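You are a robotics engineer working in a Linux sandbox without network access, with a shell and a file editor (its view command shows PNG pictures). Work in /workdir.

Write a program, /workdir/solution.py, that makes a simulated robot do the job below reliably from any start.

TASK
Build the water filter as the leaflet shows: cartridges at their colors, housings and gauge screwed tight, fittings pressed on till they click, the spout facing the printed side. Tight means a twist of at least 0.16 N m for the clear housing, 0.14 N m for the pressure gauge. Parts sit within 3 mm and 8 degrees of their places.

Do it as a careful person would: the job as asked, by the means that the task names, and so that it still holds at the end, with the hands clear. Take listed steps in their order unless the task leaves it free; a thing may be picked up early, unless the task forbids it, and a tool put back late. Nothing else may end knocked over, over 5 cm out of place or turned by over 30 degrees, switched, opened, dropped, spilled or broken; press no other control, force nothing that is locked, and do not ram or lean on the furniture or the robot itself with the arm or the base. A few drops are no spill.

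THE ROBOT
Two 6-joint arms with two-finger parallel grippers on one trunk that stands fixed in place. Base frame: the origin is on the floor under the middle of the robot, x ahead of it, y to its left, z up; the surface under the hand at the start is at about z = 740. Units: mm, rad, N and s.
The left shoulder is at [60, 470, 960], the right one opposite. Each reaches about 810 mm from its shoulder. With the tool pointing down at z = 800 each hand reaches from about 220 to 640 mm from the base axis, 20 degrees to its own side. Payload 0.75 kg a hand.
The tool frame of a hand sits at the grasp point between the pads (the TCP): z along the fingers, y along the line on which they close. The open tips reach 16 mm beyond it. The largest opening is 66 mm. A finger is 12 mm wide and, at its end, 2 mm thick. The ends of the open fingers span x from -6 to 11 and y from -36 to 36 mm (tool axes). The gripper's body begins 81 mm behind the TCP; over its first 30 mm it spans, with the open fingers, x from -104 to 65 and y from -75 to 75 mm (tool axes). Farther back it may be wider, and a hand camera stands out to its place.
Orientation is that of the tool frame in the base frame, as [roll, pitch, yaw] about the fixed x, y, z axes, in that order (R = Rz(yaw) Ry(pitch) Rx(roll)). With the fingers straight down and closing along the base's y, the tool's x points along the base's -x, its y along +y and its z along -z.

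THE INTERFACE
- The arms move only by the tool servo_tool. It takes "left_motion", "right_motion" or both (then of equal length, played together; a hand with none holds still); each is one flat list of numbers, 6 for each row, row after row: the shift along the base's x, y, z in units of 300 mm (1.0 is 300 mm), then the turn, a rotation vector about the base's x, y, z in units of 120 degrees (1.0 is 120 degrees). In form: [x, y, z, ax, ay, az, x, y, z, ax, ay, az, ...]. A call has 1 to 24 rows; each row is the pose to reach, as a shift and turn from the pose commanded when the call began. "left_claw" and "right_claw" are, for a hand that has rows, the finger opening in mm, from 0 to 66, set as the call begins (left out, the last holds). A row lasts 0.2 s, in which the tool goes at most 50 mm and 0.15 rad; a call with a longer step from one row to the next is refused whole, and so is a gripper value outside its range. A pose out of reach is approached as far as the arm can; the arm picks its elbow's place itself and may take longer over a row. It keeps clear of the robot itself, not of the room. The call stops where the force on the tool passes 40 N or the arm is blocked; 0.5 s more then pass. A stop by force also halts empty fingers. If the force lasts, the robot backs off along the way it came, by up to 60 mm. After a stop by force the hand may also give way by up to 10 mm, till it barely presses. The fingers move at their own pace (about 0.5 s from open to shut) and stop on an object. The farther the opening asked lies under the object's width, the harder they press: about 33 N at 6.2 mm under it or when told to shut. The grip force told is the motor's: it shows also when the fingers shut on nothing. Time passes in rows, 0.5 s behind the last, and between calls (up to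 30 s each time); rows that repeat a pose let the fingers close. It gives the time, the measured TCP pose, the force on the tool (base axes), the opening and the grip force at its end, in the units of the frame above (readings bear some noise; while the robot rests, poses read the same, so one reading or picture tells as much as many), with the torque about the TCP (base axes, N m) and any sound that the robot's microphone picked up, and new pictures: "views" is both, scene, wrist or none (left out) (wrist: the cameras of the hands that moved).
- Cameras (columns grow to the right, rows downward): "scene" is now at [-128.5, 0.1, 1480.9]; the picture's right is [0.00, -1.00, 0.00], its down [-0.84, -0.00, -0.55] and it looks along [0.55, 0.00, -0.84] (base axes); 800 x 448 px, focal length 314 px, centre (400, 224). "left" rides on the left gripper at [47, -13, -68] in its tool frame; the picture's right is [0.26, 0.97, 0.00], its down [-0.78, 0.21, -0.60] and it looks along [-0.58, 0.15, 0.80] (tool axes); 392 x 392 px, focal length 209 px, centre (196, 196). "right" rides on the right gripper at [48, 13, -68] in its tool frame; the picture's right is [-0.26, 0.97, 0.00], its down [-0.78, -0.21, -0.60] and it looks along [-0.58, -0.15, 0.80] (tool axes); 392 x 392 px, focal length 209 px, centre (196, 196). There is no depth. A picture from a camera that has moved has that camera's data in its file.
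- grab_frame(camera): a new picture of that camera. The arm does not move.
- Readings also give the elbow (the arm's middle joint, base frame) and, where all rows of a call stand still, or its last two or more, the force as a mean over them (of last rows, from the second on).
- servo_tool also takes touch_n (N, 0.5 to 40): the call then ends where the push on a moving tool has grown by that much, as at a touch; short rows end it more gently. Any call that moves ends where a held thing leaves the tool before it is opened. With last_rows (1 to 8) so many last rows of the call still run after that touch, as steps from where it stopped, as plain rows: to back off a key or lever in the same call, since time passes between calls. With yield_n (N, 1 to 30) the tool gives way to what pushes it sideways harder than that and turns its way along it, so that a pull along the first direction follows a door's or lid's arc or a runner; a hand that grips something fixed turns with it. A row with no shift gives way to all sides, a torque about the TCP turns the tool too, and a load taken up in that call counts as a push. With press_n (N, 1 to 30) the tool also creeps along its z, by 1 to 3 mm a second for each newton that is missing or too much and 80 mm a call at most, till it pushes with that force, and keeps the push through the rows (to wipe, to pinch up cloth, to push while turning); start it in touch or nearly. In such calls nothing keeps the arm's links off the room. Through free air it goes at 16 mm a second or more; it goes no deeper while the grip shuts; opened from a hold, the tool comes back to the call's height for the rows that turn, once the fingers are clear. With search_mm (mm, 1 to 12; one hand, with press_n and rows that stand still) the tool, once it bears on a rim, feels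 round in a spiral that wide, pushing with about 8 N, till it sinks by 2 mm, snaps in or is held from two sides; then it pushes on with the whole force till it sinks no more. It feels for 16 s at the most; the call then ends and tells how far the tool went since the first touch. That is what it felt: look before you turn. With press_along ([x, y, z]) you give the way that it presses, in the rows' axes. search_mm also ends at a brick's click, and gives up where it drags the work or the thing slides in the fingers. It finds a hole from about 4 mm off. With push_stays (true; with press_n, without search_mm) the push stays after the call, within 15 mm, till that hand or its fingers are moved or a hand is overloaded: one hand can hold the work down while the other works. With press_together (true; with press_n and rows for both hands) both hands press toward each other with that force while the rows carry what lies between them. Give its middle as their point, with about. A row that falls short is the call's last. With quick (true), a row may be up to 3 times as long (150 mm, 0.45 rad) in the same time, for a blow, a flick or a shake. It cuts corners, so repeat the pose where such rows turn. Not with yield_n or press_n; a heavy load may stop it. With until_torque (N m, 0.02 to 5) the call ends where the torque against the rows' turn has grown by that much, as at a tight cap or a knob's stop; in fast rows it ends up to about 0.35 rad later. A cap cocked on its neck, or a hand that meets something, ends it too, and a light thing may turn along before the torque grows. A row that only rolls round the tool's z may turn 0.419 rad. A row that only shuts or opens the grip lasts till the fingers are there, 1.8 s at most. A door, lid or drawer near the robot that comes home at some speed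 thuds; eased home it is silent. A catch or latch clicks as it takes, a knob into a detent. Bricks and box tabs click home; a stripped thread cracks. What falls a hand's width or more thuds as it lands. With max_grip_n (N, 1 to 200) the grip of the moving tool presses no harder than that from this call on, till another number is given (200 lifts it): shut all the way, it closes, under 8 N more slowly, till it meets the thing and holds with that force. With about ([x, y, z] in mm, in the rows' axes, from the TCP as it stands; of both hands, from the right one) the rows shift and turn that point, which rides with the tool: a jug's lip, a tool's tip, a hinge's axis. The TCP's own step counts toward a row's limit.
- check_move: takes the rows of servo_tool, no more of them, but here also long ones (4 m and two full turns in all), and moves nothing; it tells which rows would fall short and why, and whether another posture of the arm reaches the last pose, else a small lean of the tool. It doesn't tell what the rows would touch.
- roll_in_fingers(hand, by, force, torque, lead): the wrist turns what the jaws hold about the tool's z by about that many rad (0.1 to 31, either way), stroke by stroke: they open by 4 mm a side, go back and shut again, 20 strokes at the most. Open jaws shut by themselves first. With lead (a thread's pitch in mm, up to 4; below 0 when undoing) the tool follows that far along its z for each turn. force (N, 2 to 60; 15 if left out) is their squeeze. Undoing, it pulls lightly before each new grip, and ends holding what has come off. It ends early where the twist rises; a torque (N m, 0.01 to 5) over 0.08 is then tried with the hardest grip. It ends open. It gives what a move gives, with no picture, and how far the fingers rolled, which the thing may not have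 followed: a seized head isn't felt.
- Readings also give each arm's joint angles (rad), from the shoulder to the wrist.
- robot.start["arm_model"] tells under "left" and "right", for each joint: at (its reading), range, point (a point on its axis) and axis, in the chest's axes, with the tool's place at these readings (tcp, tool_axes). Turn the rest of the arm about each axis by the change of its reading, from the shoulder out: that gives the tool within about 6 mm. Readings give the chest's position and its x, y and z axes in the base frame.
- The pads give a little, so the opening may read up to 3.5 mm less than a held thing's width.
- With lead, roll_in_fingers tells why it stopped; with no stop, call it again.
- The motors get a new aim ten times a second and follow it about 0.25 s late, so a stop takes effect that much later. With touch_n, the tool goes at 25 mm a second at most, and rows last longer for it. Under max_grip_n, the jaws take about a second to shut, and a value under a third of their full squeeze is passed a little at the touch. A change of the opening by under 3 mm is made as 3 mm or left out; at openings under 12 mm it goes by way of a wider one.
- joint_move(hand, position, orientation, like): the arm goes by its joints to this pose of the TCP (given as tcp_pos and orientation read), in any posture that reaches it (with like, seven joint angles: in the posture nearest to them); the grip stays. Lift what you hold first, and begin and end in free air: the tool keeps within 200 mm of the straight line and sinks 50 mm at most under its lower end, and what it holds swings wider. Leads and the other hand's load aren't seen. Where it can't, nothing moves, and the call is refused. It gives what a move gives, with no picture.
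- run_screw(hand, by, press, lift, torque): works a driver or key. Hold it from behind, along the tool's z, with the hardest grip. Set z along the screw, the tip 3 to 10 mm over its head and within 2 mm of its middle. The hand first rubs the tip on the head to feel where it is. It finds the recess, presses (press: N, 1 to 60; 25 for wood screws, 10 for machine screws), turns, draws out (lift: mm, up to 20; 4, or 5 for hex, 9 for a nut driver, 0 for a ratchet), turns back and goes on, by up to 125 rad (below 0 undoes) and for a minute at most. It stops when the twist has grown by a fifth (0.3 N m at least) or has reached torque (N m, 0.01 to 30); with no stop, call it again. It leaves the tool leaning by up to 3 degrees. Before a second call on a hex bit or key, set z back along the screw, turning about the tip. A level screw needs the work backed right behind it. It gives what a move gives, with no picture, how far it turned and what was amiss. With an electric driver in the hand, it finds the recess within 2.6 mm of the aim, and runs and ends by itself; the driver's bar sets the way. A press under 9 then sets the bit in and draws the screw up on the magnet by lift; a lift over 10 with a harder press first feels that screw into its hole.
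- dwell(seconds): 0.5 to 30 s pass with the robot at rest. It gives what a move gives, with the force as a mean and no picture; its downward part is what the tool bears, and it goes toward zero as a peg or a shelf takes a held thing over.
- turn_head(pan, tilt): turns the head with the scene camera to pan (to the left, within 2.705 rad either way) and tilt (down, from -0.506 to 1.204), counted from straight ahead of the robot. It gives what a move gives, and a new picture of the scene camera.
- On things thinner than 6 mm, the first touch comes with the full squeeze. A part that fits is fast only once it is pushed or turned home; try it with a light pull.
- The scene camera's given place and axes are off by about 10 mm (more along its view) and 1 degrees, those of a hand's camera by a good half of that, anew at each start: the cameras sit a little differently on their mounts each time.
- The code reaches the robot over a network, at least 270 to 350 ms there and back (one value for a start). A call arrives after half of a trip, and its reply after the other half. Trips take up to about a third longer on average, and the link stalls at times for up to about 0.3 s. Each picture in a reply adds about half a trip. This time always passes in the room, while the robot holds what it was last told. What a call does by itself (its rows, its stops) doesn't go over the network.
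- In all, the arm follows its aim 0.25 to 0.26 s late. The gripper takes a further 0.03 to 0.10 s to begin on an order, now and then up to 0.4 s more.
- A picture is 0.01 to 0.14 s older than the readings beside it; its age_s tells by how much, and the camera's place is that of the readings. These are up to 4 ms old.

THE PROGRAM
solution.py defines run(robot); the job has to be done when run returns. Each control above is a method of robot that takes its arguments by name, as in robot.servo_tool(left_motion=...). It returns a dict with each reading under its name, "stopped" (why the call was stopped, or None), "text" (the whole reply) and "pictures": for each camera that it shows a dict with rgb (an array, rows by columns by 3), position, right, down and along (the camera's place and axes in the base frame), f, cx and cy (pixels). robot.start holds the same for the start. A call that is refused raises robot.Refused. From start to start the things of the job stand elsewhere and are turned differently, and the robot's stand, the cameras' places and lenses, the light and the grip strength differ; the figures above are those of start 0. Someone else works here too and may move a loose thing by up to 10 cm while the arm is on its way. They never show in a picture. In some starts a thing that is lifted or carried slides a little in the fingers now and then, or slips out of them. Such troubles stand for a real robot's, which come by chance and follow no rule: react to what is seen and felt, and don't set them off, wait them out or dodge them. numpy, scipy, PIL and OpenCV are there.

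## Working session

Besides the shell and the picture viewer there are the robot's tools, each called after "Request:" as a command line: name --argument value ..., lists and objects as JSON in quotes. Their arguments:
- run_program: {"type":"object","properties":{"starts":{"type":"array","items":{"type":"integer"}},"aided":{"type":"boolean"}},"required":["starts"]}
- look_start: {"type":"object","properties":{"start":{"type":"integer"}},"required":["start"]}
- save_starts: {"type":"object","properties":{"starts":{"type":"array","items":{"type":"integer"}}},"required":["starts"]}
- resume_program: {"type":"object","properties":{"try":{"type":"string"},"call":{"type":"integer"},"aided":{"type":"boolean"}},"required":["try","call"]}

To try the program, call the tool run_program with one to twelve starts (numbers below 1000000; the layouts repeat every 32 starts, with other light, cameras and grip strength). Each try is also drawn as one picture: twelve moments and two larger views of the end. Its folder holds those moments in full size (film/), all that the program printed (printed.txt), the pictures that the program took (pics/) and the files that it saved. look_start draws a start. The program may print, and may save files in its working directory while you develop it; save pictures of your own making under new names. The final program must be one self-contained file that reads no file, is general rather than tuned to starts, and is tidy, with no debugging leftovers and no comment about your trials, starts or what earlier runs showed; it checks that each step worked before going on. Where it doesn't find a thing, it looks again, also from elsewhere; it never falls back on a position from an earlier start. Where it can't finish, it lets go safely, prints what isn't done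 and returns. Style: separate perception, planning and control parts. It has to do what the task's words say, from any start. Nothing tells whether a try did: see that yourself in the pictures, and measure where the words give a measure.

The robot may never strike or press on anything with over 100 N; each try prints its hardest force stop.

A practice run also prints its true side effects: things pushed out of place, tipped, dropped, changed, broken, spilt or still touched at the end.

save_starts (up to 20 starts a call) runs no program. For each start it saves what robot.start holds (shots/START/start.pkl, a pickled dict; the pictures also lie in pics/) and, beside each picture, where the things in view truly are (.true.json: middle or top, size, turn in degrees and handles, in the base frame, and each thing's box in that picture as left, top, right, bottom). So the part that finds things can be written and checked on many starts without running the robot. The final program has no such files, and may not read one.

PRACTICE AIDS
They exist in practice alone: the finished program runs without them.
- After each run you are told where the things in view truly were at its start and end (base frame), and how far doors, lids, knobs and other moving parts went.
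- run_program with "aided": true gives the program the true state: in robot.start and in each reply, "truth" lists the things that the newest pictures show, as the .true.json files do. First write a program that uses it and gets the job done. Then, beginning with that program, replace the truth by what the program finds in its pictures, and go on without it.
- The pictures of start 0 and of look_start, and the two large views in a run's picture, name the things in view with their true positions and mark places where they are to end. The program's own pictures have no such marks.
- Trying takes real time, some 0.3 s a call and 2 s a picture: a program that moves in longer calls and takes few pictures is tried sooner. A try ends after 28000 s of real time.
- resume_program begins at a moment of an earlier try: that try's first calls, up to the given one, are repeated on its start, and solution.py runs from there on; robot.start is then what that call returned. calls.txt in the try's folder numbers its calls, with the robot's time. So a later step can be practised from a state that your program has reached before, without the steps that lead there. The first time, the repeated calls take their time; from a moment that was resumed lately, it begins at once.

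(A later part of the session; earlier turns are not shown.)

Request:
run_program --starts '[204,205,206,207,208,209,210,211,212,213,214,215]' --aided true

```text
start 204: the program ran to its end; ended at 674 s after 279 calls; force stops 0; side effects: none; picture: runs/049_start204/film.png
truly, at the start (base frame, mm): filter base middle [455.0, 50.0, 775.0], turned -90.0 degrees; rubber seal middle [347.0, -11.0, 744.0], turned 79.0 degrees; white cartridge middle [445.0, 393.0, 785.0], turned 5.0 degrees; blue centering cap middle [596.0, 29.0, 748.0], turned 140.0 degrees; rubber seal middle [258.0, 240.0, 744.0], turned 80.0 degrees; black cartridge middle [632.0, 392.0, 785.0], turned 63.0 degrees; blue centering cap middle [409.0, 481.0, 748.0], turned -38.0 degrees; rubber seal middle [387.0, 366.0, 744.0], turned 141.0 degrees; orange cartridge middle [458.0, 285.0, 785.0], turned -87.0 degrees; blue centering cap middle [285.0, 151.0, 748.0], turned 33.0 degrees; inlet elbow middle [241.0, -100.0, 749.0], turned 78.0 degrees; red port cap middle [260.0, -272.0, 749.0], turned -22.0 degrees; green flow knob middle [661.0, -337.0, 751.0], turned 57.0 degrees; pressure gauge middle [309.0, -212.0, 756.0], turned 94.0 degrees; clear housing middle [527.0, -164.0, 768.0], turned 161.0 degrees; clear housing middle [456.0, -283.0, 768.0], turned -23.0 degrees
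truly, at the end (base frame, mm): filter base middle [455.0, 50.0, 775.0], turned -90.0 degrees; rubber seal middle [347.0, -11.0, 744.0], turned 79.0 degrees; white cartridge middle [445.0, 393.0, 785.0], turned 5.0 degrees; blue centering cap middle [596.0, 29.0, 748.0], turned 140.0 degrees; rubber seal middle [258.0, 240.0, 744.0], turned 80.0 degrees; black cartridge middle [632.0, 392.0, 785.0], turned 63.0 degrees; blue centering cap middle [409.0, 481.0, 748.0], turned -38.0 degrees; rubber seal middle [387.0, 366.0, 744.0], turned 141.0 degrees; orange cartridge middle [458.0, 285.0, 785.0], turned -87.0 degrees; blue centering cap middle [322.0, 619.0, 748.0], turned -170.0 degrees; inlet elbow middle [241.0, -100.0, 749.0], turned 78.0 degrees; red port cap middle [260.0, -272.0, 749.0], turned -22.0 degrees; green flow knob middle [322.0, -180.0, 751.0], turned 24.0 degrees; pressure gauge middle [293.0, 87.0, 756.0], turned -48.0 degrees; clear housing middle [527.0, -164.0, 768.0], turned 161.0 degrees; clear housing middle [456.0, -283.0, 768.0], turned -23.0 degrees
Mishap: X no forced move
Mishap: X no forced move
Mishap: X no forced move
Mishap: X no forced move
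Mishap: X no forced move
Mishap: X no forced move

start 205: the program ran to its end; ended at 801 s after 351 calls; force stops 0; side effects: none; picture: runs/049_start205/film.png
truly, at the start (base frame, mm): filter base middle [505.0, 0.0, 775.0], turned -90.0 degrees; rubber seal middle [378.0, 120.0, 744.0], turned 35.0 degrees; white cartridge middle [529.0, 258.0, 785.0], turned -161.0 degrees; blue centering cap middle [382.0, 7.0, 748.0], turned -123.0 degrees; rubber seal middle [403.0, 200.0, 744.0], turned -11.0 degrees; black cartridge middle [378.0, 386.0, 785.0], turned 106.0 degrees; blue centering cap middle [609.0, 351.0, 748.0], turned 56.0 degrees; rubber seal middle [540.0, 330.0, 744.0], turned -35.0 degrees; orange cartridge middle [629.0, 185.0, 785.0], turned -150.0 degrees; blue centering cap middle [356.0, 493.0, 748.0], turned 4.0 degrees; inlet elbow middle [292.0, -77.0, 749.0], turned 74.0 degrees; red port cap middle [378.0, -189.0, 749.0], turned 29.0 degrees; green flow knob middle [381.0, -253.0, 751.0], turned -82.0 degrees; pressure gauge middle [480.0, -298.0, 756.0], turned -81.0 degrees; clear housing middle [589.0, -224.0, 768.0], turned -116.0 degrees; clear housing middle [499.0, -227.0, 805.0], turned -80.0 degrees
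truly, at the end (base frame, mm): filter base middle [505.0, 0.0, 775.0], turned -90.0 degrees; rubber seal middle [378.0, 120.0, 744.0], turned 35.0 degrees; white cartridge middle [529.0, 258.0, 785.0], turned -161.0 degrees; blue centering cap middle [382.0, 7.0, 748.0], turned -123.0 degrees; rubber seal middle [479.0, 600.0, 744.0], turned 80.0 degrees; black cartridge middle [378.0, 386.0, 785.0], turned 106.0 degrees; blue centering cap middle [529.0, 452.0, 748.0], turned -175.0 degrees; rubber seal middle [540.0, 330.0, 744.0], turned -35.0 degrees; orange cartridge middle [629.0, 185.0, 785.0], turned -150.0 degrees; blue centering cap middle [356.0, 493.0, 748.0], turned 4.0 degrees; inlet elbow middle [292.0, -77.0, 749.0], turned 74.0 degrees; red port cap middle [523.0, -402.0, 749.0], turned -124.0 degrees; green flow knob middle [381.0, -253.0, 751.0], turned -82.0 degrees; pressure gauge middle [296.0, 166.0, 756.0], turned -120.0 degrees; clear housing middle [589.0, -224.0, 768.0], turned -116.0 degrees; clear housing middle [499.0, -227.0, 805.0], turned -80.0 degrees
Mishap: X no forced move
Mishap: X no forced move
Mishap: X no forced move
Mishap: X no forced move

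start 206: the program ran to its end; ended at 858 s after 352 calls; force stops 0; side effects: none; picture: runs/049_start206/film.png
truly, at the start (base frame, mm): filter base middle [318.0, -28.0, 775.0], turned -83.0 degrees; rubber seal middle [443.0, 195.0, 744.0], turned -82.0 degrees; white cartridge middle [368.0, 220.0, 785.0], turned 138.0 degrees; blue centering cap middle [262.0, 246.0, 748.0], turned 66.0 degrees; rubber seal middle [300.0, 332.0, 744.0], turned -113.0 degrees; black cartridge middle [489.0, 301.0, 785.0], turned -2.0 degrees; blue centering cap middle [624.0, 293.0, 748.0], turned 125.0 degrees; rubber seal middle [609.0, 380.0, 744.0], turned 165.0 degrees; orange cartridge middle [496.0, 144.0, 785.0], turned -179.0 degrees; blue centering cap middle [499.0, 410.0, 748.0], turned -9.0 degrees; inlet elbow middle [473.0, -370.0, 749.0], turned 90.0 degrees; red port cap middle [343.0, -220.0, 749.0], turned -88.0 degrees; green flow knob middle [267.0, -296.0, 751.0], turned -30.0 degrees; pressure gauge middle [388.0, -283.0, 756.0], turned -39.0 degrees; clear housing middle [498.0, -151.0, 768.0], turned 101.0 degrees; clear housing middle [489.0, -295.0, 805.0], turned -87.0 degrees
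truly, at the end (base frame, mm): filter base middle [318.0, -28.0, 775.0], turned -83.0 degrees; rubber seal middle [443.0, 195.0, 744.0], turned -82.0 degrees; white cartridge middle [368.0, 220.0, 785.0], turned 138.0 degrees; blue centering cap middle [262.0, 246.0, 748.0], turned 66.0 degrees; rubber seal middle [300.0, 332.0, 744.0], turned -113.0 degrees; black cartridge middle [489.0, 301.0, 785.0], turned -2.0 degrees; blue centering cap middle [624.0, 293.0, 748.0], turned 125.0 degrees; rubber seal middle [609.0, 380.0, 744.0], turned 165.0 degrees; orange cartridge middle [496.0, 144.0, 785.0], turned -179.0 degrees; blue centering cap middle [446.0, 621.0, 748.0], turned -113.0 degrees; inlet elbow middle [473.0, -370.0, 749.0], turned 90.0 degrees; red port cap middle [343.0, -220.0, 749.0], turned -88.0 degrees; green flow knob middle [308.0, -602.0, 751.0], turned -123.0 degrees; pressure gauge middle [459.0, -605.0, 756.0], turned -24.0 degrees; clear housing middle [498.0, -151.0, 768.0], turned 101.0 degrees; clear housing middle [489.0, -295.0, 805.0], turned -87.0 degrees
Mishap: X no forced move
Mishap: X no forced move
Mishap: X no forced move
Mishap: X no forced move

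start 207: the program ran to its end; ended at 760 s after 298 calls; force stops 0; side effects: none; picture: runs/049_start207/film.png
truly, at the start (base frame, mm): filter base middle [389.0, 25.0, 775.0], turned -84.0 degrees; rubber seal middle [254.0, 138.0, 744.0], turned 90.0 degrees; white cartridge middle [489.0, 358.0, 785.0], turned 5.0 degrees; blue centering cap middle [249.0, -38.0, 748.0], turned -164.0 degrees; rubber seal middle [338.0, 282.0, 744.0], turned -156.0 degrees; black cartridge middle [516.0, 516.0, 785.0], turned 87.0 degrees; blue centering cap middle [428.0, 237.0, 748.0], turned 22.0 degrees; rubber seal middle [283.0, 376.0, 744.0], turned -114.0 degrees; orange cartridge middle [519.0, 253.0, 785.0], turned -68.0 degrees; blue centering cap middle [235.0, 82.0, 748.0], turned 88.0 degrees; inlet elbow middle [239.0, -187.0, 749.0], turned 96.0 degrees; red port cap middle [528.0, -24.0, 749.0], turned 28.0 degrees; green flow knob middle [532.0, -200.0, 751.0], turned -150.0 degrees; pressure gauge middle [354.0, -305.0, 756.0], turned 163.0 degrees; clear housing middle [423.0, -221.0, 768.0], turned 174.0 degrees; clear housing middle [535.0, -363.0, 768.0], turned -43.0 degrees
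truly, at the end (base frame, mm): filter base middle [389.0, 25.0, 775.0], turned -84.0 degrees; rubber seal middle [254.0, 138.0, 744.0], turned 90.0 degrees; white cartridge middle [489.0, 358.0, 785.0], turned 5.0 degrees; blue centering cap middle [249.0, -38.0, 748.0], turned -164.0 degrees; rubber seal middle [338.0, 282.0, 744.0], turned -156.0 degrees; black cartridge middle [516.0, 516.0, 785.0], turned 87.0 degrees; blue centering cap middle [428.0, 237.0, 748.0], turned 22.0 degrees; rubber seal middle [283.0, 376.0, 744.0], turned -114.0 degrees; orange cartridge middle [519.0, 253.0, 785.0], turned -68.0 degrees; blue centering cap middle [360.0, 631.0, 748.0], turned -35.0 degrees; inlet elbow middle [239.0, -187.0, 749.0], turned 96.0 degrees; red port cap middle [384.0, 479.0, 749.0], turned -110.0 degrees; green flow knob middle [532.0, -200.0, 751.0], turned -150.0 degrees; pressure gauge middle [323.0, -599.0, 756.0], turned -173.0 degrees; clear housing middle [423.0, -221.0, 768.0], turned 174.0 degrees; clear housing middle [535.0, -363.0, 768.0], turned -43.0 degrees
Mishap: X no forced move
Mishap: X no forced move
Mishap: X no forced move
Mishap: X no forced move

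start 208: the program ran to its end; ended at 908 s after 387 calls; force stops 0; side effects: none; picture: runs/049_start208/film.png
truly, at the start (base frame, mm): filter base middle [459.0, 88.0, 775.0], turned -59.0 degrees; rubber seal middle [268.0, 98.0, 744.0], turned 179.0 degrees; white cartridge middle [370.0, 439.0, 785.0], turned -162.0 degrees; blue centering cap middle [287.0, 511.0, 748.0], turned 72.0 degrees; rubber seal middle [375.0, 293.0, 744.0], turned -5.0 degrees; black cartridge middle [497.0, 390.0, 785.0], turned 89.0 degrees; blue centering cap middle [362.0, 538.0, 748.0], turned -109.0 degrees; rubber seal middle [508.0, 460.0, 744.0], turned -54.0 degrees; orange cartridge middle [471.0, 304.0, 785.0], turned -40.0 degrees; blue centering cap middle [286.0, 440.0, 748.0], turned 83.0 degrees; inlet elbow middle [369.0, -379.0, 749.0], turned 102.0 degrees; red port cap middle [392.0, -118.0, 749.0], turned -99.0 degrees; green flow knob middle [267.0, 40.0, 751.0], turned -132.0 degrees; pressure gauge middle [304.0, -170.0, 756.0], turned 56.0 degrees; clear housing middle [624.0, -130.0, 768.0], turned 6.0 degrees; clear housing middle [667.0, -224.0, 768.0], turned -179.0 degrees
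truly, at the end (base frame, mm): filter base middle [459.0, 88.0, 775.0], turned -59.0 degrees; rubber seal middle [280.0, 87.0, 744.0], turned 173.0 degrees; white cartridge middle [370.0, 439.0, 785.0], turned -162.0 degrees; blue centering cap middle [287.0, 511.0, 748.0], turned 72.0 degrees; rubber seal middle [375.0, 293.0, 744.0], turned -5.0 degrees; black cartridge middle [497.0, 390.0, 785.0], turned 89.0 degrees; blue centering cap middle [422.0, 614.0, 748.0], turned 65.0 degrees; rubber seal middle [508.0, 460.0, 744.0], turned -54.0 degrees; orange cartridge middle [471.0, 304.0, 785.0], turned -40.0 degrees; blue centering cap middle [286.0, 440.0, 748.0], turned 83.0 degrees; inlet elbow middle [369.0, -379.0, 749.0], turned 102.0 degrees; red port cap middle [392.0, -118.0, 749.0], turned -99.0 degrees; green flow knob middle [398.0, -499.0, 751.0], turned -111.0 degrees; pressure gauge middle [295.0, -79.0, 756.0], turned 21.0 degrees; clear housing middle [624.0, -130.0, 768.0], turned 6.0 degrees; clear housing middle [667.0, -224.0, 768.0], turned -179.0 degrees
Mishap: the blue cap is not where it was
Mishap: X no forced move
Mishap: X no forced move
Mishap: X no forced move
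Mishap: X no forced move

start 209: the program ran to its end; ended at 950 s after 408 calls; force stops 0; side effects: none; picture: runs/049_start209/film.png
truly, at the start (base frame, mm): filter base middle [486.0, 169.0, 775.0], turned 85.0 degrees; rubber seal middle [641.0, 439.0, 744.0], turned -105.0 degrees; white cartridge middle [382.0, 465.0, 785.0], turned 75.0 degrees; blue centering cap middle [334.0, 263.0, 748.0], turned 12.0 degrees; rubber seal middle [363.0, 331.0, 744.0], turned -168.0 degrees; black cartridge middle [703.0, 510.0, 785.0], turned -88.0 degrees; blue centering cap middle [627.0, 349.0, 748.0], turned 101.0 degrees; rubber seal middle [303.0, 365.0, 744.0], turned 108.0 degrees; orange cartridge middle [546.0, 377.0, 785.0], turned -66.0 degrees; blue centering cap middle [518.0, 495.0, 748.0], turned 171.0 degrees; inlet elbow middle [637.0, 192.0, 749.0], turned -86.0 degrees; red port cap middle [321.0, -150.0, 749.0], turned -113.0 degrees; green flow knob middle [423.0, -361.0, 751.0], turned -123.0 degrees; pressure gauge middle [406.0, -74.0, 756.0], turned -180.0 degrees; clear housing middle [517.0, -82.0, 768.0], turned -13.0 degrees; clear housing middle [679.0, -118.0, 768.0], turned 70.0 degrees
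truly, at the end (base frame, mm): filter base middle [486.0, 169.0, 775.0], turned 85.0 degrees; rubber seal middle [641.0, 439.0, 744.0], turned -105.0 degrees; white cartridge middle [382.0, 465.0, 785.0], turned 75.0 degrees; blue centering cap middle [334.0, 263.0, 748.0], turned 12.0 degrees; rubber seal middle [363.0, 331.0, 744.0], turned -168.0 degrees; black cartridge middle [703.0, 510.0, 785.0], turned -88.0 degrees; blue centering cap middle [627.0, 349.0, 748.0], turned 101.0 degrees; rubber seal middle [303.0, 365.0, 744.0], turned 108.0 degrees; orange cartridge middle [546.0, 377.0, 785.0], turned -66.0 degrees; blue centering cap middle [521.0, 625.0, 748.0], turned 156.0 degrees; inlet elbow middle [637.0, 192.0, 749.0], turned -86.0 degrees; red port cap middle [291.0, -99.0, 749.0], turned -130.0 degrees; green flow knob middle [423.0, -361.0, 751.0], turned -123.0 degrees; pressure gauge middle [304.0, 20.0, 756.0], turned -3.0 degrees; clear housing middle [517.0, -82.0, 768.0], turned -13.0 degrees; clear housing middle [679.0, -118.0, 768.0], turned 70.0 degrees
Mishap: X no forced move
Mishap: X no forced move

start 210: the program ran to its end; ended at 866 s after 333 calls; force stops 0; side effects: none; picture: runs/049_start210/film.png
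truly, at the start (base frame, mm): filter base middle [403.0, 4.0, 775.0], turned -123.0 degrees; rubber seal middle [206.0, 203.0, 744.0], turned -3.0 degrees; white cartridge middle [338.0, 284.0, 785.0], turned 60.0 degrees; blue centering cap middle [214.0, -25.0, 748.0], turned 171.0 degrees; rubber seal middle [257.0, 261.0, 744.0], turned 36.0 degrees; black cartridge middle [632.0, 289.0, 785.0], turned -89.0 degrees; blue centering cap middle [425.0, 334.0, 748.0], turned -12.0 degrees; rubber seal middle [239.0, 341.0, 744.0], turned 107.0 degrees; orange cartridge middle [456.0, 213.0, 785.0], turned -163.0 degrees; blue centering cap middle [319.0, 410.0, 748.0], turned -113.0 degrees; inlet elbow middle [217.0, -197.0, 749.0], turned 145.0 degrees; red port cap middle [242.0, -323.0, 749.0], turned 11.0 degrees; green flow knob middle [387.0, -233.0, 751.0], turned -61.0 degrees; pressure gauge middle [316.0, -249.0, 756.0], turned -32.0 degrees; clear housing middle [534.0, -264.0, 768.0], turned -90.0 degrees; clear housing middle [460.0, -316.0, 805.0], turned -87.0 degrees
truly, at the end (base frame, mm): filter base middle [403.0, 4.0, 775.0], turned -123.0 degrees; rubber seal middle [206.0, 203.0, 744.0], turned -3.0 degrees; white cartridge middle [338.0, 284.0, 785.0], turned 60.0 degrees; blue centering cap middle [214.0, -25.0, 748.0], turned 171.0 degrees; rubber seal middle [257.0, 261.0, 744.0], turned 36.0 degrees; black cartridge middle [632.0, 289.0, 785.0], turned -89.0 degrees; blue centering cap middle [513.0, 450.0, 748.0], turned -18.0 degrees; rubber seal middle [239.0, 341.0, 744.0], turned 107.0 degrees; orange cartridge middle [456.0, 213.0, 785.0], turned -163.0 degrees; blue centering cap middle [319.0, 410.0, 748.0], turned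 -113.0 degrees; inlet elbow middle [217.0, -197.0, 749.0], turned 145.0 degrees; red port cap middle [242.0, -323.0, 749.0], turned 11.0 degrees; green flow knob middle [328.0, -599.0, 751.0], turned -146.0 degrees; pressure gauge middle [289.0, 134.0, 756.0], turned -137.0 degrees; clear housing middle [534.0, -264.0, 768.0], turned -90.0 degrees; clear housing middle [460.0, -316.0, 805.0], turned -87.0 degrees
Mishap: X no forced move
Mishap: X no forced move
Mishap: X no forced move
Mishap: X no forced move
Mishap: X no forced move
Mishap: X no forced move

start 211: the program ran to its end; ended at 830 s after 340 calls; force stops 0; side effects: none; picture: runs/049_start211/film.png
truly, at the start (base frame, mm): filter base middle [448.0, 115.0, 775.0], turned -92.0 degrees; rubber seal middle [540.0, 345.0, 744.0], turned 87.0 degrees; white cartridge middle [460.0, 394.0, 785.0], turned 26.0 degrees; blue centering cap middle [262.0, 336.0, 748.0], turned 27.0 degrees; rubber seal middle [272.0, 552.0, 744.0], turned 108.0 degrees; black cartridge middle [551.0, 492.0, 785.0], turned -56.0 degrees; blue centering cap middle [586.0, 74.0, 748.0], turned -146.0 degrees; rubber seal middle [306.0, 96.0, 744.0], turned 176.0 degrees; orange cartridge middle [356.0, 317.0, 785.0], turned -54.0 degrees; blue centering cap middle [435.0, 472.0, 748.0], turned 99.0 degrees; inlet elbow middle [705.0, -182.0, 749.0], turned 147.0 degrees; red port cap middle [290.0, 152.0, 749.0], turned -42.0 degrees; green flow knob middle [270.0, -15.0, 751.0], turned 97.0 degrees; pressure gauge middle [274.0, -217.0, 756.0], turned -38.0 degrees; clear housing middle [400.0, -132.0, 768.0], turned -51.0 degrees; clear housing middle [561.0, -166.0, 768.0], turned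 108.0 degrees
truly, at the end (base frame, mm): filter base middle [448.0, 115.0, 775.0], turned -92.0 degrees; rubber seal middle [540.0, 345.0, 744.0], turned 87.0 degrees; white cartridge middle [460.0, 394.0, 785.0], turned 26.0 degrees; blue centering cap middle [262.0, 336.0, 748.0], turned 27.0 degrees; rubber seal middle [272.0, 552.0, 744.0], turned 108.0 degrees; black cartridge middle [551.0, 492.0, 785.0], turned -56.0 degrees; blue centering cap middle [586.0, 74.0, 748.0], turned -146.0 degrees; rubber seal middle [281.0, 206.0, 744.0], turned -1.0 degrees; orange cartridge middle [356.0, 317.0, 785.0], turned -54.0 degrees; blue centering cap middle [425.0, 631.0, 748.0], turned 9.0 degrees; inlet elbow middle [705.0, -182.0, 749.0], turned 147.0 degrees; red port cap middle [389.0, 504.0, 749.0], turned -80.0 degrees; green flow knob middle [270.0, -15.0, 751.0], turned 97.0 degrees; pressure gauge middle [327.0, 24.0, 756.0], turned -35.0 degrees; clear housing middle [400.0, -132.0, 768.0], turned -51.0 degrees; clear housing middle [561.0, -166.0, 768.0], turned 108.0 degrees
Mishap: X no forced move
Mishap: X no forced move
Mishap: X no forced move
Mishap: X no forced move

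start 212: the program ran to its end; ended at 868 s after 353 calls; force stops 0; side effects: none; picture: runs/049_start212/film.png
truly, at the start (base frame, mm): filter base middle [455.0, 50.0, 775.0], turned -90.0 degrees; rubber seal middle [291.0, 411.0, 744.0], turned -119.0 degrees; white cartridge middle [407.0, 356.0, 785.0], turned -68.0 degrees; blue centering cap middle [551.0, 248.0, 748.0], turned 78.0 degrees; rubber seal middle [569.0, 114.0, 744.0], turned 118.0 degrees; black cartridge middle [641.0, 279.0, 785.0], turned 76.0 degrees; blue centering cap middle [420.0, 498.0, 748.0], turned -168.0 degrees; rubber seal middle [336.0, 121.0, 744.0], turned -102.0 degrees; orange cartridge middle [433.0, 259.0, 785.0], turned -7.0 degrees; blue centering cap middle [284.0, 194.0, 748.0], turned -119.0 degrees; inlet elbow middle [330.0, 43.0, 749.0], turned -47.0 degrees; red port cap middle [248.0, -314.0, 749.0], turned 57.0 degrees; green flow knob middle [330.0, -91.0, 751.0], turned 150.0 degrees; pressure gauge middle [302.0, -252.0, 756.0], turned -123.0 degrees; clear housing middle [667.0, -263.0, 768.0], turned 171.0 degrees; clear housing middle [488.0, -167.0, 805.0], turned -125.0 degrees
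truly, at the end (base frame, mm): filter base middle [455.0, 50.0, 775.0], turned -90.0 degrees; rubber seal middle [291.0, 411.0, 744.0], turned -119.0 degrees; white cartridge middle [407.0, 356.0, 785.0], turned -68.0 degrees; blue centering cap middle [551.0, 248.0, 748.0], turned 78.0 degrees; rubber seal middle [569.0, 114.0, 744.0], turned 118.0 degrees; black cartridge middle [641.0, 279.0, 785.0], turned 76.0 degrees; blue centering cap middle [469.0, 634.0, 748.0], turned -162.0 degrees; rubber seal middle [336.0, 121.0, 744.0], turned -102.0 degrees; orange cartridge middle [433.0, 259.0, 785.0], turned -7.0 degrees; blue centering cap middle [284.0, 194.0, 748.0], turned -119.0 degrees; inlet elbow middle [330.0, 43.0, 749.0], turned -47.0 degrees; red port cap middle [248.0, -314.0, 749.0], turned 57.0 degrees; green flow knob middle [245.0, -79.0, 751.0], turned 150.0 degrees; pressure gauge middle [261.0, -32.0, 756.0], turned -138.0 degrees; clear housing middle [667.0, -263.0, 768.0], turned 171.0 degrees; clear housing middle [488.0, -167.0, 805.0], turned -125.0 degrees
Mishap: the green flow knob is not where it was
Mishap: X no forced move
Mishap: X no forced move

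start 213: the program ran to its end; ended at 874 s after 371 calls; force stops 0; side effects: none; picture: runs/049_start213/film.png
truly, at the start (base frame, mm): filter base middle [512.0, 135.0, 775.0], turned -92.0 degrees; rubber seal middle [538.0, 510.0, 744.0], turned -124.0 degrees; white cartridge middle [598.0, 434.0, 785.0], turned 167.0 degrees; blue centering cap middle [420.0, 582.0, 748.0], turned 28.0 degrees; rubber seal middle [376.0, 163.0, 744.0], turned 92.0 degrees; black cartridge middle [656.0, 524.0, 785.0], turned -118.0 degrees; blue centering cap middle [357.0, 262.0, 748.0], turned 73.0 degrees; rubber seal middle [384.0, 350.0, 744.0], turned 41.0 degrees; orange cartridge middle [629.0, 283.0, 785.0], turned 40.0 degrees; blue centering cap middle [454.0, 343.0, 748.0], turned -169.0 degrees; inlet elbow middle [336.0, 109.0, 749.0], turned 159.0 degrees; red port cap middle [495.0, -131.0, 749.0], turned -86.0 degrees; green flow knob middle [314.0, -30.0, 751.0], turned 159.0 degrees; pressure gauge middle [427.0, -126.0, 756.0], turned 5.0 degrees; clear housing middle [657.0, -100.0, 768.0], turned 11.0 degrees; clear housing middle [690.0, -211.0, 768.0], turned -163.0 degrees
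truly, at the end (base frame, mm): filter base middle [512.0, 135.0, 775.0], turned -92.0 degrees; rubber seal middle [538.0, 510.0, 744.0], turned -124.0 degrees; white cartridge middle [598.0, 434.0, 785.0], turned 167.0 degrees; blue centering cap middle [420.0, 582.0, 748.0], turned 28.0 degrees; rubber seal middle [376.0, 163.0, 744.0], turned 92.0 degrees; black cartridge middle [656.0, 524.0, 785.0], turned -118.0 degrees; blue centering cap middle [357.0, 262.0, 748.0], turned 73.0 degrees; rubber seal middle [384.0, 350.0, 744.0], turned 41.0 degrees; orange cartridge middle [629.0, 283.0, 785.0], turned 40.0 degrees; blue centering cap middle [328.0, 494.0, 748.0], turned -66.0 degrees; inlet elbow middle [336.0, 109.0, 749.0], turned 159.0 degrees; red port cap middle [297.0, 45.0, 749.0], turned 61.0 degrees; green flow knob middle [314.0, -30.0, 751.0], turned 159.0 degrees; pressure gauge middle [477.0, 421.0, 756.0], turned 16.0 degrees; clear housing middle [657.0, -100.0, 768.0], turned 11.0 degrees; clear housing middle [690.0, -211.0, 768.0], turned -163.0 degrees
Mishap: the fingers missed the blue cap
Mishap: X no forced move
Mishap: X no forced move
Mishap: X no forced move
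Mishap: X no forced move

start 214: the program ran to its end; ended at 873 s after 368 calls; force stops 0; side effects: none; picture: runs/049_start214/film.png
truly, at the start (base frame, mm): filter base middle [462.0, 1.0, 775.0], turned -91.0 degrees; rubber seal middle [271.0, 50.0, 744.0], turned -179.0 degrees; white cartridge middle [415.0, 279.0, 785.0], turned 134.0 degrees; blue centering cap middle [467.0, 464.0, 748.0], turned 158.0 degrees; rubber seal middle [335.0, 107.0, 744.0], turned -79.0 degrees; black cartridge middle [532.0, 353.0, 785.0], turned 24.0 degrees; blue centering cap middle [294.0, 175.0, 748.0], turned 91.0 degrees; rubber seal middle [258.0, 240.0, 744.0], turned -37.0 degrees; orange cartridge middle [375.0, 207.0, 785.0], turned 28.0 degrees; blue centering cap middle [516.0, 279.0, 748.0], turned 151.0 degrees; inlet elbow middle [415.0, -440.0, 749.0], turned 50.0 degrees; red port cap middle [340.0, -309.0, 749.0], turned 107.0 degrees; green flow knob middle [323.0, -108.0, 751.0], turned -123.0 degrees; pressure gauge middle [454.0, -288.0, 756.0], turned 52.0 degrees; clear housing middle [599.0, -219.0, 768.0], turned 168.0 degrees; clear housing middle [638.0, -353.0, 768.0], turned 148.0 degrees
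truly, at the end (base frame, mm): filter base middle [462.0, 1.0, 775.0], turned -91.0 degrees; rubber seal middle [271.0, 50.0, 744.0], turned -179.0 degrees; white cartridge middle [415.0, 279.0, 785.0], turned 134.0 degrees; blue centering cap middle [437.0, 634.0, 748.0], turned -124.0 degrees; rubber seal middle [513.0, 457.0, 744.0], turned 130.0 degrees; black cartridge middle [532.0, 353.0, 785.0], turned 24.0 degrees; blue centering cap middle [294.0, 175.0, 748.0], turned 91.0 degrees; rubber seal middle [258.0, 240.0, 744.0], turned -37.0 degrees; orange cartridge middle [375.0, 207.0, 785.0], turned 28.0 degrees; blue centering cap middle [516.0, 279.0, 748.0], turned 151.0 degrees; inlet elbow middle [415.0, -440.0, 749.0], turned 50.0 degrees; red port cap middle [340.0, -309.0, 749.0], turned 107.0 degrees; green flow knob middle [296.0, -191.0, 751.0], turned -72.0 degrees; pressure gauge middle [263.0, -42.0, 756.0], turned 166.0 degrees; clear housing middle [599.0, -219.0, 768.0], turned 168.0 degrees; clear housing middle [638.0, -353.0, 768.0], turned 148.0 degrees
Mishap: the pressure gauge is not where it was
Mishap: X no forced move
Mishap: X no forced move

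start 215: the program ran to its end; ended at 968 s after 381 calls; force stops 0; side effects: none; picture: runs/049_start215/film.png
truly, at the start (base frame, mm): filter base middle [596.0, -73.0, 775.0], turned 110.0 degrees; rubber seal middle [394.0, -130.0, 744.0], turned -85.0 degrees; white cartridge middle [588.0, 249.0, 785.0], turned -102.0 degrees; blue centering cap middle [508.0, 198.0, 748.0], turned 117.0 degrees; rubber seal middle [731.0, 343.0, 744.0], turned 131.0 degrees; black cartridge middle [594.0, 374.0, 785.0], turned 87.0 degrees; blue centering cap middle [425.0, 122.0, 748.0], turned 115.0 degrees; rubber seal middle [380.0, 199.0, 744.0], turned 135.0 degrees; orange cartridge middle [682.0, 225.0, 785.0], turned 122.0 degrees; blue centering cap middle [486.0, 389.0, 748.0], turned 176.0 degrees; red port cap middle [374.0, -273.0, 749.0], turned 165.0 degrees; green flow knob middle [406.0, -14.0, 751.0], turned -162.0 degrees; pressure gauge middle [437.0, -240.0, 756.0], turned 94.0 degrees; clear housing middle [644.0, -285.0, 768.0], turned 163.0 degrees; clear housing middle [581.0, -379.0, 768.0], turned 10.0 degrees; clear housing middle [569.0, -485.0, 768.0], turned 163.0 degrees
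truly, at the end (base frame, mm): 
Mishap: X no forced move
Mishap: X no forced move
Mishap: the blue cap is not where it was
Mishap: the blue cap is not where it was
```

```bash
cd /workdir; grep -E '^(FLIP|FLIPPED|RIGHTING|RIGHTED|!!)' runs/049_*/t.txt | cut -c1-220 | head -150; cat x_flip.py
```

```text
runs/049_start204/t.txt:FLIP blue cap [58 p20 277s]
runs/049_start204/t.txt:FLIPPED blue cap True 2 est-true [-3.8 -1.5  0.5] tilt 180/180 [95 p27 355s]
runs/049_start204/t.txt:RIGHTING blue cap 2 est-true [-3.8 -1.5  0.5] tilt 180/180 [99 p28 361s]
runs/049_start204/t.txt:RIGHTING blue cap 0 est-true [-4.4 -0.7  0.5] tilt 0/0 [128 p34 414s]
runs/049_start204/t.txt:RIGHTED blue cap True 1 [128 p34 414s]
runs/049_start204/t.txt:FLIP pressure gauge [128 p34 414s]
runs/049_start204/t.txt:!! Mishap: X no forced move [163 p39 468s]
runs/049_start204/t.txt:!! Mishap: X no forced move [164 p40 470s]
runs/049_start204/t.txt:FLIPPED pressure gauge False 1 est-true [ 1.3 -0.8  0. ] tilt 93/90 [170 p43 484s]
runs/049_start204/t.txt:RIGHTING pressure gauge 1 est-true [ 1.3 -0.8  0. ] tilt 93/90 [174 p44 491s]
runs/049_start204/t.txt:RIGHTING pressure gauge 0 est-true [-1.3  1.4  0.2] tilt 0/0 [202 p48 531s]
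runs/049_start204/t.txt:RIGHTED pressure gauge True 1 [202 p48 531s]
runs/049_start204/t.txt:FLIP green flow knob [202 p48 531s]
runs/049_start204/t.txt:!! Mishap: X no forced move [231 p53 585s]
runs/049_start204/t.txt:!! Mishap: X no forced move [232 p54 587s]
runs/049_start204/t.txt:FLIPPED green flow knob False 1 est-true [ 0.9 -0.6 -0.2] tilt 90/90 [238 p57 599s]
runs/049_start204/t.txt:RIGHTING green flow knob 1 est-true [ 0.9 -0.6 -0.2] tilt 90/90 [242 p58 605s]
runs/049_start204/t.txt:RIGHTING green flow knob 0 est-true [ 0.2 -1.4  0. ] tilt 0/0 [269 p62 649s]
runs/049_start204/t.txt:RIGHTED green flow knob True 1 [269 p62 649s]
runs/049_start204/t.txt:FLIP inlet elbow [269 p62 649s]
runs/049_start204/t.txt:!! Mishap: X no forced move [270 p63 653s]
runs/049_start204/t.txt:!! Mishap: X no forced move [271 p64 658s]
runs/049_start204/t.txt:FLIPPED inlet elbow False 2 est-true [1.4 8.  1.6] tilt 91/90 Tyaw 168 [276 p67 670s]
runs/049_start204/t.txt:RIGHTING inlet elbow 2 est-true [1.4 8.  1.6] tilt 91/90 Tyaw 168 [279 p68 675s]
runs/049_start204/t.txt:RIGHTED inlet elbow True 0 [279 p68 675s]
runs/049_start205/t.txt:FLIP blue cap [54 p18 288s]
runs/049_start205/t.txt:FLIPPED blue cap True 2 est-true [ 11.7  -9.4 -14.5] tilt 97/180 [92 p25 365s]
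runs/049_start205/t.txt:RIGHTING blue cap 2 est-true [ 11.7  -9.4 -14.5] tilt 97/180 [95 p26 370s]
runs/049_start205/t.txt:RIGHTING blue cap 0 est-true [-0.9 -0.7  0.5] tilt 0/0 [130 p32 430s]
runs/049_start205/t.txt:RIGHTED blue cap True 1 [130 p32 430s]
runs/049_start205/t.txt:FLIP pressure gauge [130 p32 430s]
runs/049_start205/t.txt:!! Mishap: X no forced move [165 p39 490s]
runs/049_start205/t.txt:!! Mishap: X no forced move [171 p40 498s]
runs/049_start205/t.txt:FLIPPED pressure gauge False 1 est-true [-1.7 -0.6  0. ] tilt 93/90 [177 p43 511s]
runs/049_start205/t.txt:RIGHTING pressure gauge 1 est-true [-1.7 -0.6  0. ] tilt 93/90 [180 p44 517s]
runs/049_start205/t.txt:RIGHTING pressure gauge 0 est-true [0.3 1.2 0.2] tilt 0/0 [221 p48 575s]
runs/049_start205/t.txt:RIGHTED pressure gauge True 1 [221 p48 575s]
runs/049_start205/t.txt:FLIP red port cap [221 p48 575s]
runs/049_start205/t.txt:!! Mishap: X no forced move [249 p53 620s]
runs/049_start205/t.txt:!! Mishap: X no forced move [250 p54 622s]
runs/049_start205/t.txt:FLIPPED red port cap False 1 est-true [-1.4  0.1  0. ] tilt 90/90 [255 p57 631s]
runs/049_start205/t.txt:RIGHTING red port cap 1 est-true [-1.4  0.1  0. ] tilt 90/90 [258 p58 636s]
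runs/049_start205/t.txt:RIGHTING red port cap 0 est-true [-1.5 -0.2  0.5] tilt 0/0 [287 p62 680s]
runs/049_start205/t.txt:RIGHTED red port cap True 1 [287 p62 680s]
runs/049_start205/t.txt:FLIP rubber seal [287 p62 680s]
runs/049_start205/t.txt:FLIPPED rubber seal True 1 est-true [-1.2 -0.4  1. ] tilt 90/90 [322 p69 741s]
runs/049_start205/t.txt:RIGHTING rubber seal 1 est-true [-1.2 -0.4  1. ] tilt 90/90 [325 p70 745s]
runs/049_start205/t.txt:RIGHTING rubber seal 0 est-true [-2.4  1.7  0.5] tilt 0/0 [351 p74 787s]
runs/049_start205/t.txt:RIGHTED rubber seal True 1 [351 p74 787s]
runs/049_start206/t.txt:FLIP blue cap [58 p20 395s]
runs/049_start206/t.txt:FLIPPED blue cap True 2 est-true [-4.4  0.5  0.5] tilt 180/180 [105 p27 464s]
runs/049_start206/t.txt:RIGHTING blue cap 2 est-true [-4.4  0.5  0.5] tilt 180/180 [108 p28 468s]
runs/049_start206/t.txt:RIGHTING blue cap 0 est-true [-6.1  2.7  0.5] tilt 0/0 [143 p34 532s]
runs/049_start206/t.txt:RIGHTED blue cap True 1 [143 p34 532s]
runs/049_start206/t.txt:FLIP pressure gauge [143 p34 532s]
runs/049_start206/t.txt:!! Mishap: X no forced move [172 p39 584s]
runs/049_start206/t.txt:!! Mishap: X no forced move [173 p40 587s]
runs/049_start206/t.txt:FLIPPED pressure gauge False 1 est-true [ 2.2 -1.   0. ] tilt 93/90 [178 p43 597s]
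runs/049_start206/t.txt:RIGHTING pressure gauge 1 est-true [ 2.2 -1.   0. ] tilt 93/90 [181 p44 602s]
runs/049_start206/t.txt:RIGHTING pressure gauge 0 est-true [2.6 0.3 0.2] tilt 0/0 [208 p48 641s]
runs/049_start206/t.txt:RIGHTED pressure gauge True 1 [208 p48 641s]
runs/049_start206/t.txt:FLIP green flow knob [208 p48 641s]
runs/049_start206/t.txt:!! Mishap: X no forced move [234 p53 687s]
runs/049_start206/t.txt:!! Mishap: X no forced move [235 p54 690s]
runs/049_start206/t.txt:FLIPPED green flow knob False 1 est-true [ 2.4 -0.8 -0.2] tilt 90/90 [240 p57 698s]
runs/049_start206/t.txt:RIGHTING green flow knob 1 est-true [ 2.4 -0.8 -0.2] tilt 90/90 [244 p58 704s]
runs/049_start206/t.txt:RIGHTING green flow knob 0 est-true [ 2.4 -0.8  0. ] tilt 0/0 [267 p62 741s]
runs/049_start206/t.txt:RIGHTED green flow knob True 1 [267 p62 741s]
runs/049_start206/t.txt:FLIP blue cap [267 p62 741s]
runs/049_start206/t.txt:FLIPPED blue cap True 2 est-true [-4.6  0.4  0.5] tilt 180/180 [309 p69 805s]
runs/049_start206/t.txt:RIGHTING blue cap 2 est-true [-4.6  0.4  0.5] tilt 180/180 [312 p70 810s]
runs/049_start206/t.txt:RIGHTING blue cap 0 est-true [-6.5  2.1  0.5] tilt 0/0 [346 p76 876s]
runs/049_start206/t.txt:RIGHTED blue cap True 1 [346 p76 876s]
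runs/049_start207/t.txt:FLIP blue cap [67 p22 397s]
runs/049_start207/t.txt:FLIPPED blue cap True 0 est-true [-1.6  1.2  0.5] tilt 180/0 [104 p29 458s]
runs/049_start207/t.txt:RIGHTING blue cap 0 est-true [-1.6  1.2  0.5] tilt 180/0 [107 p30 464s]
runs/049_start207/t.txt:RIGHTED blue cap True 0 [107 p30 464s]
runs/049_start207/t.txt:FLIP pressure gauge [107 p30 464s]
runs/049_start207/t.txt:!! Mishap: X no forced move [133 p35 510s]
runs/049_start207/t.txt:!! Mishap: X no forced move [134 p36 512s]
runs/049_start207/t.txt:FLIPPED pressure gauge False 1 est-true [-1.8 -2.2  0. ] tilt 93/90 [140 p39 529s]
runs/049_start207/t.txt:RIGHTING pressure gauge 1 est-true [-1.8 -2.2  0. ] tilt 93/90 [143 p40 538s]
runs/049_start207/t.txt:RIGHTING pressure gauge 0 est-true [-0.9 -1.4  0.2] tilt 0/0 [167 p44 576s]
runs/049_start207/t.txt:RIGHTED pressure gauge True 1 [167 p44 576s]
runs/049_start207/t.txt:FLIP red port cap [167 p44 576s]
runs/049_start207/t.txt:FLIPPED red port cap True 2 est-true [-0.5  1.5 -0.5] tilt 180/180 [229 p55 677s]
runs/049_start207/t.txt:RIGHTING red port cap 2 est-true [-0.5  1.5 -0.5] tilt 180/180 [232 p56 681s]
runs/049_start207/t.txt:RIGHTING red port cap 1 est-true [7.8 0.6 0. ] tilt 88/90 [259 p60 726s]
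runs/049_start207/t.txt:RIGHTING red port cap 0 est-true [-1.   0.8  0.5] tilt 0/0 [285 p64 766s]
runs/049_start207/t.txt:RIGHTED red port cap True 2 [285 p64 766s]
runs/049_start207/t.txt:FLIP inlet elbow [285 p64 766s]
runs/049_start207/t.txt:!! Mishap: X no forced move [286 p65 770s]
runs/049_start207/t.txt:!! Mishap: X no forced move [287 p66 775s]
runs/049_start207/t.txt:FLIPPED inlet elbow False 2 est-true [-1.2  9.2  1.6] tilt 91/90 Tyaw -180 [295 p69 795s]
runs/049_start207/t.txt:RIGHTING inlet elbow 2 est-true [-1.2  9.2  1.6] tilt 91/90 Tyaw -180 [298 p70 799s]
runs/049_start207/t.txt:RIGHTED inlet elbow True 0 [298 p70 799s]
runs/049_start208/t.txt:FLIP blue cap [55 p19 331s]
runs/049_start208/t.txt:FLIPPED blue cap True 2 est-true [-5.2  0.9  0.5] tilt 180/180 [89 p26 385s]
runs/049_start208/t.txt:RIGHTING blue cap 2 est-true [-5.2  0.9  0.5] tilt 180/180 [92 p27 390s]
runs/049_start208/t.txt:!! Mishap: the blue cap is not where it was [97 p29 406s]
runs/049_start208/t.txt:RIGHTING blue cap None est-true [-5.4 -0.4  4.3] tilt 180/174 [109 p32 425s]
runs/049_start208/t.txt:RIGHTING blue cap 0 est-true [-6.1  0.2  0.5] tilt 0/0 [145 p38 487s]
runs/049_start208/t.txt:RIGHTED blue cap True 1 [145 p38 487s]
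runs/049_start208/t.txt:FLIP pressure gauge [145 p38 487s]
runs/049_start208/t.txt:!! Mishap: X no forced move [177 p45 546s]
runs/049_start208/t.txt:!! Mishap: X no forced move [183 p46 555s]
runs/049_start208/t.txt:FLIPPED pressure gauge False 1 est-true [0.5 0.1 0. ] tilt 93/90 [188 p49 566s]
runs/049_start208/t.txt:RIGHTING pressure gauge 1 est-true [0.5 0.1 0. ] tilt 93/90 [191 p50 570s]
runs/049_start208/t.txt:RIGHTING pressure gauge 0 est-true [-0.3  2.3  0.2] tilt 0/0 [226 p56 629s]
runs/049_start208/t.txt:RIGHTED pressure gauge True 1 [226 p56 629s]
runs/049_start208/t.txt:FLIP green flow knob [226 p56 629s]
runs/049_start208/t.txt:!! Mishap: X no forced move [257 p61 682s]
runs/049_start208/t.txt:!! Mishap: X no forced move [258 p62 684s]
runs/049_start208/t.txt:FLIPPED green flow knob False 1 est-true [ 1.1 -0.  -0.2] tilt 90/90 [263 p65 692s]
runs/049_start208/t.txt:RIGHTING green flow knob 1 est-true [ 1.1 -0.  -0.2] tilt 90/90 [267 p66 698s]
runs/049_start208/t.txt:RIGHTING green flow knob 1 est-true [17.7  2.6 -0.2] tilt 90/90 [291 p70 742s]
runs/049_start208/t.txt:RIGHTING green flow knob 0 est-true [1.7 1.  0. ] tilt 0/0 [320 p74 783s]
runs/049_start208/t.txt:RIGHTED green flow knob True 2 [320 p74 783s]
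runs/049_start208/t.txt:FLIP rubber seal [320 p74 783s]
runs/049_start208/t.txt:FLIPPED rubber seal True 1 est-true [ 2. -0.  1.] tilt 90/90 [357 p81 844s]
runs/049_start208/t.txt:RIGHTING rubber seal 1 est-true [ 2. -0.  1.] tilt 90/90 [360 p82 849s]
runs/049_start208/t.txt:RIGHTING rubber seal 0 est-true [-1.5  0.2  0.5] tilt 0/0 [387 p86 894s]
runs/049_start208/t.txt:RIGHTED rubber seal True 1 [387 p86 894s]
runs/049_start209/t.txt:FLIP blue cap [67 p22 351s]
runs/049_start209/t.txt:FLIPPED blue cap True 2 est-true [3.6 2.4 0.5] tilt 180/180 [110 p29 413s]
runs/049_start209/t.txt:RIGHTING blue cap 2 est-true [3.6 2.4 0.5] tilt 180/180 [114 p30 419s]
runs/049_start209/t.txt:RIGHTING blue cap 0 est-true [4.  0.9 0.5] tilt 0/0 [150 p36 483s]
runs/049_start209/t.txt:RIGHTED blue cap True 1 [150 p36 483s]
runs/049_start209/t.txt:FLIP pressure gauge [150 p36 483s]
runs/049_start209/t.txt:!! Mishap: X no forced move [177 p41 535s]
runs/049_start209/t.txt:!! Mishap: X no forced move [178 p42 537s]
runs/049_start209/t.txt:FLIPPED pressure gauge False 1 est-true [-4.6  1.2  0. ] tilt 93/90 [184 p45 550s]
runs/049_start209/t.txt:RIGHTING pressure gauge 1 est-true [-4.6  1.2  0. ] tilt 93/90 [187 p46 556s]
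runs/049_start209/t.txt:RIGHTING pressure gauge 0 est-true [-1.9  2.6  0.2] tilt 0/0 [214 p50 601s]
runs/049_start209/t.txt:RIGHTED pressure gauge True 1 [214 p50 601s]
runs/049_start209/t.txt:FLIP red port cap [214 p50 601s]
runs/049_start209/t.txt:FLIPPED red port cap True 2 est-true [-3.7  1.7 -0.5] tilt 180/180 [272 p61 697s]
runs/049_start209/t.txt:RIGHTING red port cap 2 est-true [-3.7  1.7 -0.5] tilt 180/180 [275 p62 701s]
runs/049_start209/t.txt:RIGHTING red port cap 1 est-true [-18.1  -1.1   0. ] tilt 90/90 [300 p66 747s]
runs/049_start209/t.txt:RIGHTING red port cap 0 est-true [-3.1  1.5  0.5] tilt 0/0 [324 p70 785s]
runs/049_start209/t.txt:RIGHTED red port cap True 2 [324 p70 785s]
runs/049_start209/t.txt:FLIP blue cap [324 p70 785s]
runs/049_start209/t.txt:FLIPPED blue cap True 2 est-true [2.9 2.6 0.5] tilt 180/180 [362 p77 844s]
runs/049_start209/t.txt:RIGHTING blue cap 2 est-true [2.9 2.6 0.5] tilt 180/180 [366 p78 850s]
runs/049_start209/t.txt:RIGHTING blue cap 0 est-true [3.3 1.2 0.5] tilt 0/0 [403 p84 913s]
runs/049_start209/t.txt:RIGHTED blue cap True 1 [403 p84 913s]
runs/049_start210/t.txt:FLIP blue cap [75 p25 397s]
runs/049_start210/t.txt:FLIPPED blue cap True 2 est-true [  9.4  17.2 -14.5] tilt 95/180 [112 p32 460s]
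runs/049_start210/t.txt:RIGHTING blue cap 2 est-true [  9.4  17.2 -14.5] tilt 95/180 [115 p33 466s]
runs/049_start210/t.txt:RIGHTING blue cap 0 est-true [4.4 0.7 0.5] tilt 0/0 [148 p39 528s]

def SETUP(job):
    world, P = job.world, job.planner
    def forced(thing, rest):
        around = P.relief(thing); picks, skew = P.pick_costs(thing, around); kind = thing.kind; grasps = grasps_of(kind)
        if skew: return None
        states, costs = P.resting_costs(thing, rest, around)
        puts = costs.reshape(-1, *picks.shape[1:]); tot = picks.min(0) + puts.min(0)
        for h, g in np.argwhere(np.isfinite(tot))[np.argsort(tot[np.isfinite(tot)])[:20]]:
            turn = kind.turns[picks[:, h, g].argmin()]; target = states.reshape(-1, 4, 4)[puts[:, h, g].argmin()]; tool = grasps[g].tool
            if P.route(HANDS[h], *world.calibration.joints(HANDS[h], np.array([thing.pose @ turn, raised(target, 20)]) @ tool), around, grasps[g].width, carry(inverse(tool), kind.skin)) is not None:
                return Move(HANDS[h], grasps[g], turn, target, rest, tot[h, g])
    def put(thing, rest):
        job.take_stock()
        if thing.pose is None or thing.rest == rest: return True
        m = forced(thing, rest)
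        if m is None: raise Mishap('X no forced move')
        job.scout(thing, m); m = forced(thing, rest)
        if m is None: raise Mishap('X no forced move')
        load = job.pick(thing, m)
        try: job.draw_out(load); job.put_down(load, m.target, rest)
        except TROUBLES: job.get_rid_of(load); raise
        return True
    def flip(kind, rests):
        things = sorted([t for t in world.loose(kind) if t.rest in range(kind.usual)], key=lambda t: min(abs(length(t.pose[:2, 3] - s[:2, 3]) - 430) for s in SHOULDER.values()))
        if not things: return
        thing = things[0]
        say('FLIP', kind.name, _at())
        job.tip_over = lambda *a: None
        ok = all(job.persist(lambda: put(thing, r), 2) for r in rests)
        del job.tip_over
        job.recover(); thing.pose, world.tumbled = None, True
        job.persist(lambda: job.take_stock() or True, 2)
        say('FLIPPED', kind.name, ok, thing.rest, thing.pose is not None and _terr(kind, thing.pose), _at())
        def right():
            job.take_stock()
            if thing.pose is None: raise Mishap('X lost')
            say('RIGHTING', kind.name, thing.rest, _terr(kind, thing.pose), _at())
            if thing.rest in range(kind.usual): return True
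            job.shift([thing], job.place_of(thing))
            right.n += 1
            if right.n > 4: raise Mishap('X loop')
        right.n = 0
        say('RIGHTED', kind.name, job.persist(right, 2), right.n, _at())
    def go():
        job.persist(job.survey, 3); job.persist(lambda: job.take_stock() or True, 3)
        k = int(_os.getcwd().split('start')[-1])
        flip(CAP, [1]); flip(GAUGE, [1, 3])
        flip(*[(KNOB, [1, 2]), (RED_CAP, [1, 2])][k % 2])
        flip(*[(ELBOW, [3]), (SEAL, [1]), (CAP, [1])][k % 3])
        job.recover()
    job.run = go
```

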